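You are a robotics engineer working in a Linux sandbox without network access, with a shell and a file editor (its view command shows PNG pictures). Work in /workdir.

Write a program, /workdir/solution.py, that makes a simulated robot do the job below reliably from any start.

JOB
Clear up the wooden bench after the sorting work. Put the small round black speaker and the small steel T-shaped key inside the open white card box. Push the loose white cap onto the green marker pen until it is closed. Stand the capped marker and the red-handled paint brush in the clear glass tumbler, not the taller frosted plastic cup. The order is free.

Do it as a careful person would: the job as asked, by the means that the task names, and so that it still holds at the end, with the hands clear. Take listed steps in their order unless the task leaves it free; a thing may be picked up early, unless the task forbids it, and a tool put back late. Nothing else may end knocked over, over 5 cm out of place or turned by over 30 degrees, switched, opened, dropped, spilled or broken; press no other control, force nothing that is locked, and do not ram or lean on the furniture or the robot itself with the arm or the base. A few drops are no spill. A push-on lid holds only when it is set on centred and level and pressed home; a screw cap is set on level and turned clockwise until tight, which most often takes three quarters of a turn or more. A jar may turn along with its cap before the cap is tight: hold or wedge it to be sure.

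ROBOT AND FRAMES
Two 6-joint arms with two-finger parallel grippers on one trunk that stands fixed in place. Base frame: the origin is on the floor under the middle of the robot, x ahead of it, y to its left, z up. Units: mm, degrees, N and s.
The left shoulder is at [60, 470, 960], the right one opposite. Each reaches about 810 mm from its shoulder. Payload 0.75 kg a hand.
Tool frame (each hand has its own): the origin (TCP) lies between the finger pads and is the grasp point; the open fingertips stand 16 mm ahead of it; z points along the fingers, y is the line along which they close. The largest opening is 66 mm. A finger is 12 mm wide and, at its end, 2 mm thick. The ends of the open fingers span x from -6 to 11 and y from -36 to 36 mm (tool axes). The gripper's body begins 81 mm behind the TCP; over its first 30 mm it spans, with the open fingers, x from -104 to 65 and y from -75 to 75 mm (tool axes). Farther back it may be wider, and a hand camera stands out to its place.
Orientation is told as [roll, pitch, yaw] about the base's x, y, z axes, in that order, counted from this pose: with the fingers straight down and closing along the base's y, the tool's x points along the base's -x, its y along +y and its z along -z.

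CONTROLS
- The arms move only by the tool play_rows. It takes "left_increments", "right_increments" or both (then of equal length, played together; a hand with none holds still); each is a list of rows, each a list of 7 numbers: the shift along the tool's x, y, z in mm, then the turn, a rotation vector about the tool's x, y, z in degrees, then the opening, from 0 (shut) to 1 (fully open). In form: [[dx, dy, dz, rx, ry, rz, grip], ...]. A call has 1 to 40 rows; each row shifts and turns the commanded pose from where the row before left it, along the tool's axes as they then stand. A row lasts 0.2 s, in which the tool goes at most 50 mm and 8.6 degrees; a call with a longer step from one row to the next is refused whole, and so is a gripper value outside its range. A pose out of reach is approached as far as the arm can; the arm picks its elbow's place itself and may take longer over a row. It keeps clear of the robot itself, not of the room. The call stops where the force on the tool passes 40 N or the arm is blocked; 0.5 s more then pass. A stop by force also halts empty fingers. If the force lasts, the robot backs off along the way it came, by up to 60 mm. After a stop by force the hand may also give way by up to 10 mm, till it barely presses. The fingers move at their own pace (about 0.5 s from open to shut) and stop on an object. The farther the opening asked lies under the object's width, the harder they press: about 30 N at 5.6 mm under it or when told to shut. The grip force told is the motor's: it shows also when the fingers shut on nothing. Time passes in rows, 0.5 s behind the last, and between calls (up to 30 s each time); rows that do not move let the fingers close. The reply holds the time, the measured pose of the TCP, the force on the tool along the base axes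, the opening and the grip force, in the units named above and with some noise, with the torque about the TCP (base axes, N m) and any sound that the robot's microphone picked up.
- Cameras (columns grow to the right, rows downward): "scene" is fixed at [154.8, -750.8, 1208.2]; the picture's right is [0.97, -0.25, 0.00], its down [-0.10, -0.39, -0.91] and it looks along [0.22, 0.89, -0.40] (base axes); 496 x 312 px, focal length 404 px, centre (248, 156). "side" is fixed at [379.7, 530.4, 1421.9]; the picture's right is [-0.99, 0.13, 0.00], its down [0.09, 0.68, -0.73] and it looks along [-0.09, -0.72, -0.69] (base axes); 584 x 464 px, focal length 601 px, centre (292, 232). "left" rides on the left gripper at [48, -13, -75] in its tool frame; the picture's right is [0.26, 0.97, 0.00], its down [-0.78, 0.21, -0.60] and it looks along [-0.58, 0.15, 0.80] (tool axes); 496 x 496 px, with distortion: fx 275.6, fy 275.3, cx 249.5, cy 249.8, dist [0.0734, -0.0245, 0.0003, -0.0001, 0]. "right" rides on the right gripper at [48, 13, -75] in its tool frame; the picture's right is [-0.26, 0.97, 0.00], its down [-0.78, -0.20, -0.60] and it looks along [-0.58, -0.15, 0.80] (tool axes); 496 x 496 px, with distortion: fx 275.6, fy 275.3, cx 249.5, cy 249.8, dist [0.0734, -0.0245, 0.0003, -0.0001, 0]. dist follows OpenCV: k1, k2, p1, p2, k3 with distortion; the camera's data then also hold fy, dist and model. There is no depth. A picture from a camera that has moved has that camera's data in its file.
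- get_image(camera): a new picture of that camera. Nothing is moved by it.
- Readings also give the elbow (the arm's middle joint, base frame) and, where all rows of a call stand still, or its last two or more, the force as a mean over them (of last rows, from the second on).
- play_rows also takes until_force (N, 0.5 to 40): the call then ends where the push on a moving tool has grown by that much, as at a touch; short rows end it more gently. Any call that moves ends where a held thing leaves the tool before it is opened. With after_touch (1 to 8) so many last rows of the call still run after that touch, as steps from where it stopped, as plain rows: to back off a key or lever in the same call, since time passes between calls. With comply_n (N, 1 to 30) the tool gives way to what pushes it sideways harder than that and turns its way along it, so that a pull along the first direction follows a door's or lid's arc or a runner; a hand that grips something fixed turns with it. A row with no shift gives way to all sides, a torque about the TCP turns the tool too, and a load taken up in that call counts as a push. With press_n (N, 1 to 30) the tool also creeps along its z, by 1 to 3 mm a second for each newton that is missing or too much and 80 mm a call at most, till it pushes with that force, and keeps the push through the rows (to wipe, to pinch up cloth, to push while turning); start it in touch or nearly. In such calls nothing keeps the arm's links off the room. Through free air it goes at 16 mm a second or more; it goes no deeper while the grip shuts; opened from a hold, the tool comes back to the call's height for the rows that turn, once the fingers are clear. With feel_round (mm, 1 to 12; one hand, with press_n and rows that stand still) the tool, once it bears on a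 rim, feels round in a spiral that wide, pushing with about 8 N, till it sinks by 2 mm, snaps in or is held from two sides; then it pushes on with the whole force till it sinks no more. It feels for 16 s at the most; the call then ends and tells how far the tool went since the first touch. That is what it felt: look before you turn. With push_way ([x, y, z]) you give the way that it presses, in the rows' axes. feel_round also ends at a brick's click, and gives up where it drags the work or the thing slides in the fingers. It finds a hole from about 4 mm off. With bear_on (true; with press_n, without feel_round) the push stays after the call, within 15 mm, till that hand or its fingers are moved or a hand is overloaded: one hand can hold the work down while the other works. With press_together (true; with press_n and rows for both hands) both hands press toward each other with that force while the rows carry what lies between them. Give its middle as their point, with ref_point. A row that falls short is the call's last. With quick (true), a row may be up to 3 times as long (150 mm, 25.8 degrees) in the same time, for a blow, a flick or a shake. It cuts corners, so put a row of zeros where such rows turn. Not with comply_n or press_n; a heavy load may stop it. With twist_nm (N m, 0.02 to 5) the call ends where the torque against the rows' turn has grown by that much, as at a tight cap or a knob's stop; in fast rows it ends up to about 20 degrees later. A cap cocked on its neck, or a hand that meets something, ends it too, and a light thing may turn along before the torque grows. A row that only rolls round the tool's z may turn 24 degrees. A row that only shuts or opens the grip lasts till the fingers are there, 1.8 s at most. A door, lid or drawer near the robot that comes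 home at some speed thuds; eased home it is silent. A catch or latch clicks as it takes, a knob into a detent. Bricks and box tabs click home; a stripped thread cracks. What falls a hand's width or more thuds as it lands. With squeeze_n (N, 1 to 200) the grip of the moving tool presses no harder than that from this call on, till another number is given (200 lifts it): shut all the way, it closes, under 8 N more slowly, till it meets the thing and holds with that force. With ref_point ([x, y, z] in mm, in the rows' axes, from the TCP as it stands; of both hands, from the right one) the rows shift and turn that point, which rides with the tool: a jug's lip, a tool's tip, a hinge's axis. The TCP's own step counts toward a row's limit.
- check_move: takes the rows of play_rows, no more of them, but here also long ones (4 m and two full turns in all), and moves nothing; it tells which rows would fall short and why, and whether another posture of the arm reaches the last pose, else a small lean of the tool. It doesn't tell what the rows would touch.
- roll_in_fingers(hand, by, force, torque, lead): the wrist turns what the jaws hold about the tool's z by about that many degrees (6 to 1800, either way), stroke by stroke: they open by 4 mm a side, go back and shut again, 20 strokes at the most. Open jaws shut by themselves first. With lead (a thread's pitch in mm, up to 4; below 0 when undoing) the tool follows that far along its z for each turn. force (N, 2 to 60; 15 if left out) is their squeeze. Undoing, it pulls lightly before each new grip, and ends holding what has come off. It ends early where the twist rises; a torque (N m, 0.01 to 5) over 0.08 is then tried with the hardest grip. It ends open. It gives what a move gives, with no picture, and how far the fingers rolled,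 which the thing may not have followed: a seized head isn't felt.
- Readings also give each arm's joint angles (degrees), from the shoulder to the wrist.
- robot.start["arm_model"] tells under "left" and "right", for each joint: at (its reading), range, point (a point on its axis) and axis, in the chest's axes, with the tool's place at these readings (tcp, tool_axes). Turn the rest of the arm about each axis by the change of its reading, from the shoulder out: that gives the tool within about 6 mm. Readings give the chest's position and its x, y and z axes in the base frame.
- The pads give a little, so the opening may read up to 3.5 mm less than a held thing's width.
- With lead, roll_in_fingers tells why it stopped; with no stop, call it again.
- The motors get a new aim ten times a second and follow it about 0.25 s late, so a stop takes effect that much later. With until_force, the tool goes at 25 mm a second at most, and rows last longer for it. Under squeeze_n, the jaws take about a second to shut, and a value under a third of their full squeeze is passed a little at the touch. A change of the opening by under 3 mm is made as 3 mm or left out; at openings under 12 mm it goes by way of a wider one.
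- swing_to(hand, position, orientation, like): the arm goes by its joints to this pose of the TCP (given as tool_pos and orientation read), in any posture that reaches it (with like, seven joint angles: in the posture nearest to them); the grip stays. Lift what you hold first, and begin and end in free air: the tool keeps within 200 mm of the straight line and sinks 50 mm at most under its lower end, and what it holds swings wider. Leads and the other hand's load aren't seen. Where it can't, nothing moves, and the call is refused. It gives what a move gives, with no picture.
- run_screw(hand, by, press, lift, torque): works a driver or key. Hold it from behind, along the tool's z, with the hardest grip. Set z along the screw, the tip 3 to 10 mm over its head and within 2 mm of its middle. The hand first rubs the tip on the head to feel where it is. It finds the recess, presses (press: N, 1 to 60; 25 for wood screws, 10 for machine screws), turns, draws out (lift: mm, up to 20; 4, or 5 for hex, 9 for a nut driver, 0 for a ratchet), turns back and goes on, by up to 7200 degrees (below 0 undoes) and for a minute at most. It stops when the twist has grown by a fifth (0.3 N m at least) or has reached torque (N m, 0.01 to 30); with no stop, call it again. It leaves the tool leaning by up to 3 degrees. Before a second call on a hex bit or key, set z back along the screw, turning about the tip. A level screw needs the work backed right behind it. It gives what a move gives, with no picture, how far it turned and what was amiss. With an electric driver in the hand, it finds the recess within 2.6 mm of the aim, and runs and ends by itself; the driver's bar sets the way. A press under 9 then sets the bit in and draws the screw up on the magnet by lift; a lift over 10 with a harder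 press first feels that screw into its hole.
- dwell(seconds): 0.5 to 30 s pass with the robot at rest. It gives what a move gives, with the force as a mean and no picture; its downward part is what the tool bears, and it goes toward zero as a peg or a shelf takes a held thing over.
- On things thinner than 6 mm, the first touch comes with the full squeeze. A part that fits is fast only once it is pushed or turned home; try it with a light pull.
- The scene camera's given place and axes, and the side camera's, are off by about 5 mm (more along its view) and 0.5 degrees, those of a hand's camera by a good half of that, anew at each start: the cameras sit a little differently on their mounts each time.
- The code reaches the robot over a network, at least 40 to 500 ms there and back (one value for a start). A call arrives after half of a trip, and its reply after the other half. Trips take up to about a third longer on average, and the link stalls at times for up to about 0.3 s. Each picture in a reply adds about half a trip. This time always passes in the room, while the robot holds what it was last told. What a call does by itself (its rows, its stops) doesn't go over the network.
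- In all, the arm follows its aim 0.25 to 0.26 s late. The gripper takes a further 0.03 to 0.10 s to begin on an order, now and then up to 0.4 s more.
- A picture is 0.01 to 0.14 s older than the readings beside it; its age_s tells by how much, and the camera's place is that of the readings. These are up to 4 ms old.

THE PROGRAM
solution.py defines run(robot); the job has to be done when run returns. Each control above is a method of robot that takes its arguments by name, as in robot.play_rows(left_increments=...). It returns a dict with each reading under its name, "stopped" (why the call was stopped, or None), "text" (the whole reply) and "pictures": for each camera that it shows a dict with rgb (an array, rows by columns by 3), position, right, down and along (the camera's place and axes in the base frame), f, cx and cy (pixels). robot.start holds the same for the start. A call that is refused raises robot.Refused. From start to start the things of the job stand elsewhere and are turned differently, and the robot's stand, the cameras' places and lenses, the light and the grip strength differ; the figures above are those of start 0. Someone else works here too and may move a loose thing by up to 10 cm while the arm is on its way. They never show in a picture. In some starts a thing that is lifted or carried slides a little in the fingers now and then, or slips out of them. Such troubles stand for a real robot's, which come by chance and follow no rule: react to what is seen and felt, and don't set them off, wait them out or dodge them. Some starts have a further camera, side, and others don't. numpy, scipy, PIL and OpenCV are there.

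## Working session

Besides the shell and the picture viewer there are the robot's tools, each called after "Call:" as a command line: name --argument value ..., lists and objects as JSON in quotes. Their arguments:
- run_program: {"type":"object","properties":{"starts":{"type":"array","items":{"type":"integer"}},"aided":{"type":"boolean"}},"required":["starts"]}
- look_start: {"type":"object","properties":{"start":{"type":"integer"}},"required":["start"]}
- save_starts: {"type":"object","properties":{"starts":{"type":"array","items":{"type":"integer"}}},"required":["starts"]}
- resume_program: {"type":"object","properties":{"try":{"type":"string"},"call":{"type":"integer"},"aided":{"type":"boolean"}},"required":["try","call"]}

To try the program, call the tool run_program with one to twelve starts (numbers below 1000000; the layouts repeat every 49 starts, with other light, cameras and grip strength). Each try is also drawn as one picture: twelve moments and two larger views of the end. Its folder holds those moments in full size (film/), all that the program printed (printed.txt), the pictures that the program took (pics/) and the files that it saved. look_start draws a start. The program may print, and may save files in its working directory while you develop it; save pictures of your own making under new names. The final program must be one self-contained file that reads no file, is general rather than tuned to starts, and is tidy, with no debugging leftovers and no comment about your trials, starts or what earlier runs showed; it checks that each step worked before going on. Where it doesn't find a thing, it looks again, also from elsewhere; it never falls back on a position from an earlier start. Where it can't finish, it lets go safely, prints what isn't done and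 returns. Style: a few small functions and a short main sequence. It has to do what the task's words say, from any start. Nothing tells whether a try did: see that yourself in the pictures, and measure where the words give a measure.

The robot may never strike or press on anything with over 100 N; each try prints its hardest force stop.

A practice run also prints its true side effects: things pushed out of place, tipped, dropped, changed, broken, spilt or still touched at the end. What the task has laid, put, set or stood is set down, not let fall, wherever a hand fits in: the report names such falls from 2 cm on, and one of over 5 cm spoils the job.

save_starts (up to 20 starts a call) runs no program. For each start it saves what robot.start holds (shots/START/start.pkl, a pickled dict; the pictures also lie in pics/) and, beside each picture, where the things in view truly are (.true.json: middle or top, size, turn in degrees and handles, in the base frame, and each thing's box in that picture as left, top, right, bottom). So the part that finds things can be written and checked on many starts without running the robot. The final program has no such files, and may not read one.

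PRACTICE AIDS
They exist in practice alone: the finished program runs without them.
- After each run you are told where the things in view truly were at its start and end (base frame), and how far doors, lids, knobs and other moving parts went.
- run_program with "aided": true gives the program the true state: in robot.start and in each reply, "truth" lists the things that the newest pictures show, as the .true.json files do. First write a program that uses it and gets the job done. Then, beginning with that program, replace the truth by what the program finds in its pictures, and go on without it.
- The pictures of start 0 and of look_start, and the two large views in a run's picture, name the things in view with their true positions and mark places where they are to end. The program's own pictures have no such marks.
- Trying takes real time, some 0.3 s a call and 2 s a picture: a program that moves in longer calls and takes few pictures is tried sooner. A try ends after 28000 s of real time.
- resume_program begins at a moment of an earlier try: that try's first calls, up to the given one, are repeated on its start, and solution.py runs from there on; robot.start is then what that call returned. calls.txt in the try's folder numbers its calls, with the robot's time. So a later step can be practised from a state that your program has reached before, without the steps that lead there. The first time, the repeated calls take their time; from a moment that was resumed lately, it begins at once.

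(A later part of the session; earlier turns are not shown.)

Call:
run_program --starts '[2,5,6,8,9,10]'

```text
start 2: the program ran to its end; ended at 341 s after 124 calls; force stops 0; side effects: none; picture: runs/016_start2/film.png
truly, at the start (base frame, mm): small black speaker middle [425.0, -202.0, 742.0], turned -122.0 degrees; white card insert top [612.0, -65.0, 736.0], turned 30.0 degrees; small steel t key middle [476.0, -84.0, 738.0], turned -178.0 degrees; green marker middle [395.0, -25.0, 743.0], turned 0.0 degrees; glass tumbler middle [550.0, 130.0, 780.0], turned -90.0 degrees; narrow red paint brush middle [475.0, 170.0, 741.0], turned 110.0 degrees; marker cap middle [395.0, 102.0, 752.0], turned -90.0 degrees; frosted plastic cup middle [638.0, 110.0, 797.0], turned -90.0 degrees; black three-way socket wrench middle [565.0, 285.0, 742.0], turned -90.0 degrees; pale grey light switch middle [477.0, -302.0, 740.0], turned -73.0 degrees; black webbing strap middle [466.0, -338.0, 743.0], its own corners [[464.0, -465.0, 735.0], [456.0, -305.0, 747.0], [437.0, -282.0, 741.0], [434.0, -458.0, 735.0]], 88% lying open; white card insert middle [612.0, -65.0, 763.0], turned 30.0 degrees
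truly, at the end (base frame, mm): small black speaker middle [425.0, -202.0, 742.0], turned -122.0 degrees; white card insert top [612.0, -65.0, 736.0], turned 30.0 degrees; small steel t key middle [476.0, -84.0, 738.0], turned -178.0 degrees; green marker middle [530.0, 137.0, 801.0], turned 125.0 degrees; glass tumbler middle [550.0, 130.0, 780.0], turned -90.0 degrees; narrow red paint brush middle [475.0, 170.0, 741.0], turned 110.0 degrees; marker cap middle [517.0, 142.0, 851.0], turned -25.0 degrees; frosted plastic cup middle [638.0, 110.0, 797.0], turned -90.0 degrees; black three-way socket wrench middle [565.0, 285.0, 742.0], turned -90.0 degrees; white card insert middle [612.0, -65.0, 763.0], turned 30.0 degrees; black webbing strap middle [466.0, -338.0, 743.0], its own corners [[464.0, -465.0, 735.0], [456.0, -305.0, 747.0], [437.0, -282.0, 741.0], [434.0, -458.0, 735.0]], 88% lying open; black trim bar middle [620.0, -170.0, 741.0], turned 0.0 degrees; pale grey light switch middle [477.0, -302.0, 740.0], turned -73.0 degrees; black power adapter middle [501.0, -539.0, 749.0], turned 176.0 degrees; big led bulb middle [570.0, -483.0, 765.0], turned -76.0 degrees
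truly, parts that move: perfume bottle sprayer slides from 0 (shut) to 2 (open) mm: -0 at the start, -0 to -0 on the way, -0 at the end
109 PRESS snap 10.0/12.1/10/14/ 12.5/12.1/18/20/ 15.0/12.1/17/16/ 17.5/12.1/24/16/ 20.0/13.5/20/19/snap 22.5/14.5/19/21/ 25.0/16.5/28/22/ 27.5/22.7/25/24/ [-0.3  1.1 22.7] 33.3 15.4 17.5

start 5: the program ran to its end; ended at 352 s after 125 calls; force stops 0; side effects: none; picture: runs/016_start5/film.png
truly, at the start (base frame, mm): small black speaker middle [366.0, -185.0, 742.0], turned 52.0 degrees; white card insert top [504.0, -86.0, 736.0], turned 115.0 degrees; small steel t key middle [395.0, -251.0, 738.0], turned 18.0 degrees; green marker middle [345.0, -75.0, 743.0], turned 0.0 degrees; glass tumbler middle [500.0, 80.0, 780.0], turned -90.0 degrees; narrow red paint brush middle [409.0, 104.0, 741.0], turned 97.0 degrees; marker cap middle [345.0, 52.0, 752.0], turned -90.0 degrees; frosted plastic cup middle [588.0, 60.0, 797.0], turned -90.0 degrees; pale grey light switch middle [427.0, -352.0, 740.0], turned -73.0 degrees; black webbing strap middle [416.0, -388.0, 743.0], its own corners [[414.0, -516.0, 735.0], [406.0, -355.0, 747.0], [387.0, -332.0, 741.0], [384.0, -509.0, 735.0]], 88% lying open; black three-way socket wrench middle [515.0, 235.0, 742.0], turned -90.0 degrees; white card insert middle [504.0, -86.0, 763.0], turned 115.0 degrees; black trim bar middle [570.0, -220.0, 741.0], turned 0.0 degrees; red perfume bottle middle [571.0, -321.0, 749.0], turned 35.0 degrees; blue bottle opener middle [545.0, -393.0, 736.0], turned -150.0 degrees; perfume bottle sprayer middle [612.0, -292.0, 749.0], slid to -0.0 (shut 0.0, open 2.0)
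truly, at the end (base frame, mm): small black speaker middle [366.0, -185.0, 742.0], turned 52.0 degrees; white card insert top [504.0, -86.0, 736.0], turned 115.0 degrees; small steel t key middle [395.0, -251.0, 738.0], turned 18.0 degrees; green marker middle [481.0, 88.0, 801.0], turned -142.0 degrees; glass tumbler middle [500.0, 80.0, 780.0], turned -90.0 degrees; narrow red paint brush middle [409.0, 104.0, 741.0], turned 97.0 degrees; marker cap middle [468.0, 92.0, 851.0], turned -1.0 degrees; frosted plastic cup middle [588.0, 60.0, 797.0], turned -90.0 degrees; black three-way socket wrench middle [515.0, 235.0, 742.0], turned -90.0 degrees; white card insert middle [504.0, -86.0, 763.0], turned 115.0 degrees; black webbing strap middle [416.0, -388.0, 743.0], its own corners [[414.0, -516.0, 735.0], [406.0, -355.0, 747.0], [387.0, -332.0, 741.0], [384.0, -509.0, 735.0]], 88% lying open; pale grey light switch middle [427.0, -352.0, 740.0], turned -73.0 degrees; black trim bar middle [570.0, -220.0, 741.0], turned 0.0 degrees; black power adapter middle [451.0, -589.0, 749.0], turned 176.0 degrees; big led bulb middle [520.0, -533.0, 765.0], turned -76.0 degrees; blue bottle opener middle [545.0, -393.0, 736.0], turned -150.0 degrees
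truly, parts that move: perfume bottle sprayer slides from 0 (shut) to 2 (open) mm: -0 at the start, -0 to -0 on the way, -0 at the end
109 PRESS snap 10.0/12.9/16/13/ 12.5/13.9/22/14/snap 15.0/13.8/20/16/ 17.5/13.9/30/19/ 20.0/14.8/29/20/ 22.5/17.3/28/22/ 25.0/22.5/34/23/ [-1.1 -0.3 22.5] 32.7 15.4 15.7

start 6: the program ran to its end; ended at 357 s after 135 calls; force stops 0; side effects: none; picture: runs/016_start6/film.png
truly, at the start (base frame, mm): small black speaker middle [401.0, -54.0, 742.0], turned 48.0 degrees; white card insert top [593.0, -70.0, 736.0], turned 73.0 degrees; small steel t key middle [387.0, -188.0, 738.0], turned -103.0 degrees; green marker middle [345.0, -25.0, 743.0], turned 0.0 degrees; glass tumbler middle [500.0, 130.0, 780.0], turned -90.0 degrees; narrow red paint brush middle [410.0, 209.0, 741.0], turned -91.0 degrees; marker cap middle [345.0, 102.0, 752.0], turned -90.0 degrees; pale grey light switch middle [427.0, -302.0, 740.0], turned -73.0 degrees; black webbing strap middle [416.0, -338.0, 743.0], its own corners [[414.0, -465.0, 735.0], [406.0, -305.0, 747.0], [387.0, -282.0, 741.0], [384.0, -458.0, 735.0]], 88% lying open; black trim bar middle [570.0, -170.0, 741.0], turned 0.0 degrees; frosted plastic cup middle [588.0, 110.0, 797.0], turned -90.0 degrees; white card insert middle [593.0, -70.0, 763.0], turned 73.0 degrees; red perfume bottle middle [571.0, -271.0, 749.0], turned 35.0 degrees; black three-way socket wrench middle [515.0, 285.0, 742.0], turned -90.0 degrees; perfume bottle sprayer middle [612.0, -242.0, 749.0], slid to -0.0 (shut 0.0, open 2.0); blue bottle opener middle [546.0, -343.0, 736.0], turned -150.0 degrees
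truly, at the end (base frame, mm): small black speaker middle [401.0, -54.0, 742.0], turned 48.0 degrees; white card insert top [593.0, -70.0, 736.0], turned 73.0 degrees; small steel t key middle [387.0, -188.0, 738.0], turned -103.0 degrees; green marker middle [483.0, 144.0, 801.0], turned -157.0 degrees; glass tumbler middle [500.0, 130.0, 780.0], turned -90.0 degrees; narrow red paint brush middle [410.0, 209.0, 741.0], turned -91.0 degrees; marker cap middle [472.0, 151.0, 852.0], turned -15.0 degrees; frosted plastic cup middle [588.0, 110.0, 797.0], turned -90.0 degrees; black three-way socket wrench middle [515.0, 285.0, 742.0], turned -90.0 degrees; white card insert middle [593.0, -70.0, 763.0], turned 73.0 degrees; black webbing strap middle [416.0, -338.0, 743.0], its own corners [[414.0, -465.0, 735.0], [406.0, -305.0, 747.0], [387.0, -282.0, 741.0], [384.0, -458.0, 735.0]], 88% lying open; pale grey light switch middle [427.0, -302.0, 740.0], turned -73.0 degrees; black power adapter middle [451.0, -539.0, 749.0], turned 176.0 degrees; black trim bar middle [570.0, -170.0, 741.0], turned 0.0 degrees; big led bulb middle [520.0, -483.0, 765.0], turned -76.0 degrees; blue bottle opener middle [546.0, -343.0, 736.0], turned -150.0 degrees
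truly, parts that move: perfume bottle sprayer slides from 0 (shut) to 2 (open) mm: -0 at the start, -0 to -0 on the way, -0 at the end
119 PRESS snap 10.0/13.7/18/13/ 12.5/14.7/26/17/snap 15.0/15.8/23/18/ 17.5/16.4/25/21/ 20.0/17.9/25/22/ 22.5/23.4/27/23/ [-1.6  2.1 23.4] 24.2 15.6 16.0

start 8: the program ran to its end; ended at 355 s after 130 calls; force stops 0; side effects: none; picture: runs/016_start8/film.png
truly, at the start (base frame, mm): small black speaker middle [435.0, -37.0, 742.0], turned -133.0 degrees; white card insert top [553.0, -44.0, 736.0], turned -106.0 degrees; small steel t key middle [399.0, -154.0, 738.0], turned 113.0 degrees; green marker middle [345.0, -25.0, 743.0], turned 0.0 degrees; glass tumbler middle [500.0, 130.0, 780.0], turned -90.0 degrees; narrow red paint brush middle [394.0, 254.0, 741.0], turned 102.0 degrees; marker cap middle [345.0, 102.0, 752.0], turned -90.0 degrees; frosted plastic cup middle [588.0, 110.0, 797.0], turned -90.0 degrees; black three-way socket wrench middle [515.0, 285.0, 742.0], turned -90.0 degrees; white card insert middle [553.0, -44.0, 763.0], turned -106.0 degrees; pale grey light switch middle [427.0, -302.0, 740.0], turned -73.0 degrees; black webbing strap middle [416.0, -338.0, 743.0], its own corners [[414.0, -466.0, 735.0], [406.0, -305.0, 747.0], [387.0, -282.0, 741.0], [384.0, -459.0, 735.0]], 88% lying open
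truly, at the end (base frame, mm): small black speaker middle [435.0, -37.0, 742.0], turned -133.0 degrees; white card insert top [553.0, -44.0, 736.0], turned -106.0 degrees; small steel t key middle [399.0, -154.0, 738.0], turned 113.0 degrees; green marker middle [498.0, 137.0, 801.0], turned -16.0 degrees; glass tumbler middle [501.0, 130.0, 780.0], turned -89.0 degrees; narrow red paint brush middle [394.0, 254.0, 741.0], turned 102.0 degrees; marker cap middle [497.0, 138.0, 853.0], turned -23.0 degrees; frosted plastic cup middle [588.0, 110.0, 797.0], turned -90.0 degrees; black three-way socket wrench middle [515.0, 285.0, 742.0], turned -90.0 degrees; white card insert middle [553.0, -44.0, 763.0], turned -106.0 degrees; black webbing strap middle [416.0, -338.0, 743.0], its own corners [[414.0, -466.0, 735.0], [406.0, -305.0, 747.0], [387.0, -282.0, 741.0], [384.0, -459.0, 735.0]], 88% lying open; pale grey light switch middle [427.0, -302.0, 740.0], turned -73.0 degrees; black trim bar middle [570.0, -170.0, 741.0], turned 0.0 degrees; black power adapter middle [451.0, -539.0, 749.0], turned 176.0 degrees; big led bulb middle [520.0, -483.0, 765.0], turned -76.0 degrees; blue plastic clip middle [473.0, -581.0, 744.0], turned -178.0 degrees
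truly, parts that move: perfume bottle sprayer slides from 0 (shut) to 2 (open) mm: -0 at the start, -0 to -0 on the way, -0 at the end
114 PRESS snap 10.0/12.1/15/7/ 12.5/12.1/21/11/ 15.0/13.6/16/15/snap 17.5/13.6/22/18/ 20.0/13.4/22/18/ 22.5/13.6/24/20/ 25.0/14.5/29/22/ 27.5/17.2/31/23/ 30.0/24.1/32/23/ [-0.8  1.3 24.1] 31.7 15.5 17.8

start 9: the program ran to its end; ended at 335 s after 128 calls; force stops 0; side effects: none; picture: runs/016_start9/film.png
truly, at the start (base frame, mm): small black speaker middle [385.0, -139.0, 742.0], turned -131.0 degrees; white card insert top [584.0, -73.0, 736.0], turned -163.0 degrees; small steel t key middle [425.0, -207.0, 738.0], turned -165.0 degrees; green marker middle [345.0, -25.0, 743.0], turned 0.0 degrees; glass tumbler middle [500.0, 130.0, 780.0], turned -90.0 degrees; narrow red paint brush middle [407.0, 97.0, 741.0], turned -86.0 degrees; pale grey light switch middle [427.0, -302.0, 740.0], turned -73.0 degrees; black webbing strap middle [416.0, -338.0, 743.0], its own corners [[414.0, -466.0, 735.0], [406.0, -305.0, 747.0], [387.0, -282.0, 741.0], [384.0, -459.0, 735.0]], 88% lying open; marker cap middle [345.0, 102.0, 752.0], turned -90.0 degrees; red perfume bottle middle [571.0, -271.0, 749.0], turned 35.0 degrees; black trim bar middle [570.0, -170.0, 741.0], turned 0.0 degrees; blue bottle opener middle [545.0, -343.0, 736.0], turned -150.0 degrees; perfume bottle sprayer middle [612.0, -242.0, 749.0], slid to -0.0 (shut 0.0, open 2.0); white card insert middle [584.0, -73.0, 763.0], turned -163.0 degrees; big led bulb middle [520.0, -483.0, 765.0], turned -76.0 degrees; black power adapter middle [451.0, -539.0, 749.0], turned 176.0 degrees
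truly, at the end (base frame, mm): small black speaker middle [385.0, -139.0, 742.0], turned -131.0 degrees; white card insert top [584.0, -73.0, 736.0], turned -163.0 degrees; small steel t key middle [425.0, -207.0, 738.0], turned -165.0 degrees; green marker middle [479.0, 135.0, 801.0], turned 15.0 degrees; glass tumbler middle [500.0, 130.0, 780.0], turned -90.0 degrees; narrow red paint brush middle [407.0, 97.0, 741.0], turned -86.0 degrees; marker cap middle [466.0, 138.0, 851.0], turned -78.0 degrees; frosted plastic cup middle [588.0, 110.0, 797.0], turned -90.0 degrees; black three-way socket wrench middle [515.0, 285.0, 742.0], turned -90.0 degrees; white card insert middle [584.0, -73.0, 763.0], turned -163.0 degrees; black webbing strap middle [416.0, -338.0, 743.0], its own corners [[414.0, -466.0, 735.0], [406.0, -305.0, 747.0], [387.0, -282.0, 741.0], [384.0, -459.0, 735.0]], 88% lying open; pale grey light switch middle [427.0, -302.0, 740.0], turned -73.0 degrees; black trim bar middle [570.0, -170.0, 741.0], turned 0.0 degrees; black power adapter middle [451.0, -539.0, 749.0], turned 176.0 degrees; big led bulb middle [520.0, -483.0, 765.0], turned -76.0 degrees; blue plastic clip middle [473.0, -581.0, 744.0], turned -178.0 degrees
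truly, parts that move: perfume bottle sprayer slides from 0 (shut) to 2 (open) mm: -0 at the start, -0 to -0 on the way, -0 at the end
113 PRESS snap 10.0/12.3/19/10/ 12.5/13.1/19/15/snap 15.0/13.2/23/16/ 17.5/13.6/28/19/ 20.0/14.5/24/20/ 22.5/16.9/30/21/ 25.0/22.6/29/19/ [ 0.5  0.7 22.6] 33.3 15.4 15.7

start 10: the program ran to its end; ended at 348 s after 122 calls; force stops 0; side effects: none; picture: runs/016_start10/film.png
truly, at the start (base frame, mm): small black speaker middle [421.0, -119.0, 742.0], turned 145.0 degrees; small steel t key middle [509.0, -200.0, 738.0], turned 112.0 degrees; green marker middle [395.0, -25.0, 743.0], turned 0.0 degrees; glass tumbler middle [550.0, 130.0, 780.0], turned -90.0 degrees; narrow red paint brush middle [475.0, 170.0, 741.0], turned 110.0 degrees; marker cap middle [395.0, 102.0, 752.0], turned -90.0 degrees; pale grey light switch middle [477.0, -302.0, 740.0], turned -73.0 degrees; white card insert middle [583.0, -50.0, 763.0], turned 133.0 degrees; black webbing strap middle [466.0, -338.0, 743.0], its own corners [[464.0, -465.0, 735.0], [456.0, -305.0, 747.0], [437.0, -282.0, 741.0], [434.0, -458.0, 735.0]], 88% lying open; frosted plastic cup middle [638.0, 110.0, 797.0], turned -90.0 degrees; black three-way socket wrench middle [565.0, 285.0, 742.0], turned -90.0 degrees; black trim bar middle [620.0, -170.0, 741.0], turned 0.0 degrees; red perfume bottle middle [621.0, -271.0, 749.0], turned 35.0 degrees; perfume bottle sprayer middle [662.0, -242.0, 749.0], slid to -0.0 (shut 0.0, open 2.0); blue bottle opener middle [596.0, -343.0, 736.0], turned -150.0 degrees
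truly, at the end (base frame, mm): small black speaker middle [421.0, -119.0, 742.0], turned 145.0 degrees; small steel t key middle [509.0, -200.0, 738.0], turned 112.0 degrees; green marker middle [528.0, 134.0, 801.0], turned -22.0 degrees; glass tumbler middle [550.0, 130.0, 780.0], turned -90.0 degrees; narrow red paint brush middle [475.0, 170.0, 741.0], turned 110.0 degrees; marker cap middle [516.0, 137.0, 852.0], turned 46.0 degrees; frosted plastic cup middle [638.0, 110.0, 797.0], turned -90.0 degrees; black three-way socket wrench middle [565.0, 285.0, 742.0], turned -90.0 degrees; white card insert middle [583.0, -50.0, 763.0], turned 133.0 degrees; black webbing strap middle [466.0, -338.0, 743.0], its own corners [[464.0, -465.0, 735.0], [456.0, -305.0, 747.0], [437.0, -282.0, 741.0], [434.0, -458.0, 735.0]], 88% lying open; pale grey light switch middle [477.0, -302.0, 740.0], turned -73.0 degrees; black trim bar middle [620.0, -170.0, 741.0], turned 0.0 degrees; black power adapter middle [501.0, -539.0, 749.0], turned 176.0 degrees; big led bulb middle [570.0, -483.0, 765.0], turned -76.0 degrees; blue plastic clip middle [524.0, -581.0, 744.0], turned -178.0 degrees; blue bottle opener middle [596.0, -343.0, 736.0], turned -150.0 degrees
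truly, parts that move: perfume bottle sprayer slides from 0 (shut) to 2 (open) mm: -0 at the start, -0 to -0 on the way, -0 at the end
107 PRESS snap 10.0/14.2/20/10/ 12.5/14.3/20/12/ 15.0/14.9/15/12/ 17.5/15.1/32/17/ 20.0/16.0/23/20/snap 22.5/17.1/30/20/ 25.0/22.1/30/25/ [-0.2  1.  22.1] 23.1 15.7 16.0
```

```bash
cd /workdir; ls; cat mk.sh; wc -l src/*.py dev/*.py; cat src/a_kin.py src/b_arm.py
```

```text
dev
grid.py
mk.sh
mont.py
old
pics
runs
shots
solution.py
src
start0
tab.py
v
#!/bin/sh
cat src/*.py "$@" dev/logger.py > solution.py
   131 src/a_kin.py
   158 src/b_arm.py
   182 src/c_view.py
    85 src/d_things.py
   184 src/e_find.py
   164 src/f_room.py
   224 src/g_pick.py
   128 src/h_mate.py
    83 src/z_main.py
    13 dev/an1.py
     9 dev/an2.py
    24 dev/an3.py
    10 dev/an4.py
    12 dev/an5.py
    22 dev/an6.py
     8 dev/an7.py
    35 dev/ba.py
     1 dev/err1.py
    50 dev/exp2.py
    33 dev/exp3.py
     6 dev/exp4.py
    28 dev/exp5.py
    10 dev/exp6.py
    20 dev/exp7.py
    12 dev/exp8.py
    37 dev/explib.py
    41 dev/fit.py
    26 dev/fit2.py
     6 dev/fl.py
     6 dev/joint.py
    35 dev/kin.py
    24 dev/logger.py
    27 dev/meas.py
    14 dev/meas2.py
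    15 dev/meas3.py
    19 dev/meas4.py
    50 dev/off.py
    12 dev/probe.py
     6 dev/res.py
    46 dev/sfm.py
    34 dev/t_cal.py
    23 dev/t_find.py
    21 dev/t_hold.py
    12 dev/t_key.py
    38 dev/t_plan.py
    16 dev/tab.py
  2140 total
import contextlib
import itertools

import cv2
import numpy as np
from scipy import ndimage, optimize, sparse
from scipy.spatial import cKDTree
from scipy.spatial.distance import cdist
from scipy.spatial.transform import Rotation

X, Y, Z = np.eye(3)
UPRIGHT = np.eye(4)
RANDOM = np.random.default_rng(0)


class Trouble(Exception):
    """A step did not work out."""


# ---------------------------------------------------------------- poses (4 x 4, mm, degrees)

def pose(place=(0, 0, 0), axes=np.eye(3)):
    out = UPRIGHT.copy()
    out[:3, :3], out[:3, 3] = axes, place
    return out


def shift(*place):
    return pose(np.ravel(place))


def turn(axis, degrees=1.0):
    return pose(axes=cv2.Rodrigues(np.radians(np.multiply(axis, degrees), dtype=float))[0])


def rotvec(frame):
    return Rotation.from_matrix(frame[:3, :3]).as_rotvec(degrees=True)


def inv(frame):
    return pose(-frame[:3, :3].T @ frame[:3, 3], frame[:3, :3].T)


def apply(frame, points):
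    return np.asarray(points, float) @ frame[:3, :3].T + frame[:3, 3]


def unit(vector):
    return vector / (np.linalg.norm(vector, axis=-1, keepdims=True) + 1e-12)


def gap(a, b):
    """Distance and angle between two poses."""
    cosine = np.clip((np.sum(a[:3, :3] * b[:3, :3]) - 1) / 2, -1, 1)
    return np.linalg.norm(a[:3, 3] - b[:3, 3]), np.degrees(np.arccos(cosine))


def lean(degrees):
    """A turn by so many degrees about a level axis drawn at random."""
    return turn(turn(Z, RANDOM.uniform(0, 360))[:3, 0], degrees)


# ---------------------------------------------------------------- arm kinematics and shape

UPPER_ARM, FOREARM, WRIST_TO_TCP = np.array([59.55, 0, 300]), 300.0, 199.7
JOINT_LOW = np.array([-120, -98, 30, -150, 15, -165])
JOINT_HIGH = np.array([120, 66, 165, 150, 118, 165])
JOINT_SPINS = np.array([np.pad(np.cross(np.eye(3), axis), (0, 1)) for axis in (Z, Y, Y, X, Y, X)])
TO_ELBOW, TO_WRIST = shift(UPPER_ARM) @ turn(Y, -90), shift(FOREARM * X)
TO_TOOL = shift(WRIST_TO_TCP * X) @ turn(Y, 90)
FINGERS_DOWN = turn(Y, 180)
FULL_OPENING = 66.0
CAMERA_PLACE = np.array([48, 0, -75])


def links(q):
    """The elbow's, the wrist's and the tool's frame at these joint angles, from the shoulder."""
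    angles = np.radians(q)[:, None, None]
    joints = np.eye(4) + np.sin(angles) * JOINT_SPINS + (1 - np.cos(angles)) * JOINT_SPINS @ JOINT_SPINS
    elbow = joints[0] @ joints[1] @ TO_ELBOW @ joints[2]
    wrist = elbow @ TO_WRIST @ joints[3] @ joints[4]
    return elbow, wrist, wrist @ joints[5] @ TO_TOOL


def joints_for(tool):
    """The elbow-up joint angles that give this tool pose, or None out of reach."""
    wrist = tool[:3, 3] - WRIST_TO_TCP * tool[:3, 2]
    span, upper = np.linalg.norm(wrist), np.linalg.norm(UPPER_ARM)
    if not 50 < span < upper + FOREARM:
        return None
    crank = np.arctan2(UPPER_ARM[0], UPPER_ARM[2])
    lift = np.arccos((upper ** 2 + span ** 2 - FOREARM ** 2) / (2 * upper * span))
    bend = np.arccos((span ** 2 - upper ** 2 - FOREARM ** 2) / (2 * upper * FOREARM))
    q = np.degrees([np.arctan2(wrist[1], wrist[0]),
                    np.arccos(wrist[2] / span) - lift - crank, bend + crank])
    m = (turn(Z, q[0]) @ turn(Y, q[1] + q[2] - 90)).T @ tool @ turn(Y, -90)
    return np.r_[q, np.degrees([np.arctan2(m[1, 0], -m[2, 0]), np.arccos(np.clip(m[0, 0], -1, 1)),
                                np.arctan2(m[0, 1], m[0, 2])])]


def finger_balls():
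    """Balls (x, y, z, radius) that fill the two shut fingers."""
    balls = []
    for z in (14.8, 12, 8, 3, -3, -10, -19, -30, -42, -55, -67):
        radius = np.interp(z, [-55, -40, -20, 0, 16], [14.5, 13, 8.5, 4, 1])
        half = np.interp(z, [-60, -50, 0, 16], [18, 28, 10, 5]) - radius
        balls += [[x * half, y * radius, z, radius] for x in (-1, 0, 1) for y in (-1, 1)]
    return np.array(balls)


FINGER_BALLS = finger_balls()
PALM_BALLS = np.array([[x, y, -90, 18] for x in (-14, 6) for y in np.linspace(-60, 60, 7)]
                      + [[48, y, -88, 20] for y in (-18, 0, 18)]
                      + [[-80, y, z, 30] for y in (-10, 10) for z in (-108, -130)]
                      + [[0, 0, z, 42] for z in (-125, -160, -200)])
TRUNK_BALLS = np.array([[150, y, 805, 45] for y in range(-600, 601, 40)]
                       + [[60, y, z, 80] for y in (-470, 470) for z in (870, 950)])


def fingers(opening):
    return FINGER_BALLS + np.sign(FINGER_BALLS) * [0, opening / 2, 0, 0]


def moved(frame, balls):
    return np.column_stack([apply(frame, balls[:, :3]), balls[:, 3]])


def between(balls, others):
    return (cdist(balls[:, :3], others[:, :3]) - balls[:, 3:] - others[:, 3]).min()


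# ---------------------------------------------------------------- moving an arm

USUAL_BENCH_HEIGHT = 750


def friction_band(q):
    """How many degrees each joint trails its aim; the shoulder's friction grows with its load."""
    reach = np.linalg.norm(links(q)[1][:2, 3])
    return np.array([0.06, max(0.4, 0.9 + 0.0032 * (reach - 450)), 0.35, 0.06, 0.2, 0.15])


def eased(count):
    return (1 - np.cos(np.pi * np.arange(1, count + 1) / count)) / 2


class Arm:
    """One arm. Its poses are in the bench's frame and have the calibrated errors added.

    errors: the six joints' zeros, the camera's shift and turn, the shoulder's shift and tilt.
    """

    def __init__(self, robot, name):
        self.robot, self.name = robot, name
        self.shoulder = np.add(robot.start["chest position"], robot.start["arm_model"][name]["point"][1])
        self.stand = shift(0, 0, -USUAL_BENCH_HEIGHT)
        self.set_errors(np.zeros(17))
        self.lead = np.zeros(6)
        self.opening = FULL_OPENING
        self.load = self.other = None
        self.heard = ""
        self.read(robot.start)

    def base_for(self, errors):
        return self.stand @ shift(self.shoulder + errors[12:15]) @ turn([*errors[15:], 0])

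    def set_errors(self, errors):
        self.errors, self.base = errors, self.base_for(errors)

    def read(self, reply):
        spin = Rotation.from_euler("xyz", reply[self.name + "_orientation"], degrees=True)
        q = joints_for(pose(reply[self.name + "_tool_pos"] - self.shoulder, spin.as_matrix()) @ FINGERS_DOWN)
        if q is not None:
            self.read_q = q
        self.width = reply[self.name + "_width"]
        self.force = np.array(reply[self.name + "_wrist_force"])
        self.reply = reply
        self.heard += str(reply.get("heard", ""))

    @property
    def held_at(self):
        return self.tool @ self.load.hold

    def check_load(self):
        if self.load and self.opening == 0 and self.width < 1.5:
            thing, self.load = self.load, None
            thing.last_place = self.tool[:3, 3] * [1, 1, 0]
            raise Trouble(f"the {thing.name} slipped out of the {self.name} hand")

    @property
    def q(self):
        return self.read_q + self.errors[:6]

    @property
    def tool(self):
        return self.tool_at(self.q)

    def tool_at(self, q):
        return self.base @ links(q)[2]

    def solve(self, tool):
        q = joints_for(inv(self.base) @ tool)
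        return q if q is not None and (q > JOINT_LOW).all() and (q < JOINT_HIGH).all() else None

    def balls(self, q, opening):
        """Balls that fill the fingers, the palm and the forearm."""
        elbow, wrist, tool = self.base @ links(q)
        forearm = np.linspace([*wrist[:3, 3], 35], [*elbow[:3, 3], 45], 7)
        return np.vstack([moved(tool, fingers(opening)), moved(tool, PALM_BALLS), forearm])

    def upper_balls(self, q):
        return np.linspace([*self.base[:3, 3], 55], [*(self.base @ links(q)[0])[:3, 3], 50], 6)

    def as_obstacle(self):
        """Balls that fill this arm as it stands, and the trunk."""
        return np.vstack([self.balls(self.q, self.width), self.upper_balls(self.q),
                          moved(self.stand, TRUNK_BALLS)])

    def line(self, start, goal, speed):
        """Joint angles along a straight move at about speed mm a row, or None out of reach."""
        length, angle = gap(start, goal)
        spin = rotvec(inv(start) @ goal)
        path = [joints_for(inv(self.base) @ shift(s * (goal - start)[:3, 3]) @ start @ turn(spin, s))
                for s in eased(int(1.6 * max(length / speed, angle / 5)) + 1)]
        return None if any(q is None for q in path) else path

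    def arc(self, start, goal):
        """Joint angles along a move by the joints."""
        tools = [links(q)[2] for q in np.linspace(start, goal, 5)]
        length, angle = 4 * np.max([gap(a, b) for a, b in zip(tools, tools[1:])], axis=0)
        return [start + s * (goal - start) for s in eased(int(1.6 * max(length / 32, angle / 6.5)) + 1)]

    def aims_for(self, path):
        """The aims that take the joints along this path, each led by its friction."""
        stops = np.vstack([self.read_q, np.array(path) - self.errors[:6]])
        aims, lead, band = [self.read_q + self.lead], self.lead, friction_band(path[-1])
        for before, after in zip(stops, stops[1:]):
            lead = np.where(np.abs(after - before) > 0.02, np.sign(after - before) * band, lead)
            aims.append(after + lead)
        return aims + aims[-1:], lead, stops[-2]

    def follow(self, path, other_path=None, **options):
        """Runs along joint angles, the other arm too if it has a path; tells why it stopped."""
        plans = {arm: arm.aims_for(way) for arm, way in ((self, path), (self.other, other_path)) if way}
        stopped = steer({arm: plan[0] for arm, plan in plans.items()}, **options)
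        for arm, (aims, lead, last_but_one) in plans.items():
            dragged, band = (arm.read_q - last_but_one) * np.sign(lead) > 0.03, friction_band(aims[-1])
            arm.lead = np.where(dragged, lead, np.clip(aims[-1] - arm.read_q, -band, band)) * (not stopped)
        return stopped

    def glide(self, goal, speed):
        """Moves the tool straight to the goal."""
        path = self.line(self.tool, goal, speed)
        stopped = self.follow(path) if path else "out of reach"
        if stopped:
            raise Trouble(f"the {self.name} hand was stopped: {stopped}")

    def settle(self, goal, tolerance=0.7):
        """Takes up what a move has left over."""
        for _ in range(4):
            off, angle = gap(self.tool, goal)
            q = joints_for(inv(self.base) @ goal)
            if q is None or (off < tolerance and angle < tolerance):
                break
            self.follow([q])

    def grip(self, opening):
        self.opening = float(np.clip(opening, 0, FULL_OPENING))
        return steer({self: [self.q] * 6})


def steer(aims, **options):
    """Plays the rows that take each arm's aim through its joint angles; tells why they stopped."""
    rows = {}
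    for arm, stops in aims.items():
        tools = [links(q)[2] for q in stops]
        steps = [inv(a) @ b for a, b in zip(tools, tools[1:])]
        rows[arm.name + "_increments"] = [np.r_[step[:3, 3], rotvec(step), min(arm.opening / FULL_OPENING, 1)].tolist()
                                          for step in steps]
    for first in range(0, len(steps), 40):
        reply = arm.robot.play_rows(**{name: some[first:first + 40] for name, some in rows.items()}, **options)
        arm.read(reply)
        arm.other.read(reply)
        arm.check_load()
        arm.other.check_load()
        if reply["stopped"]:
            return reply["stopped"]
```

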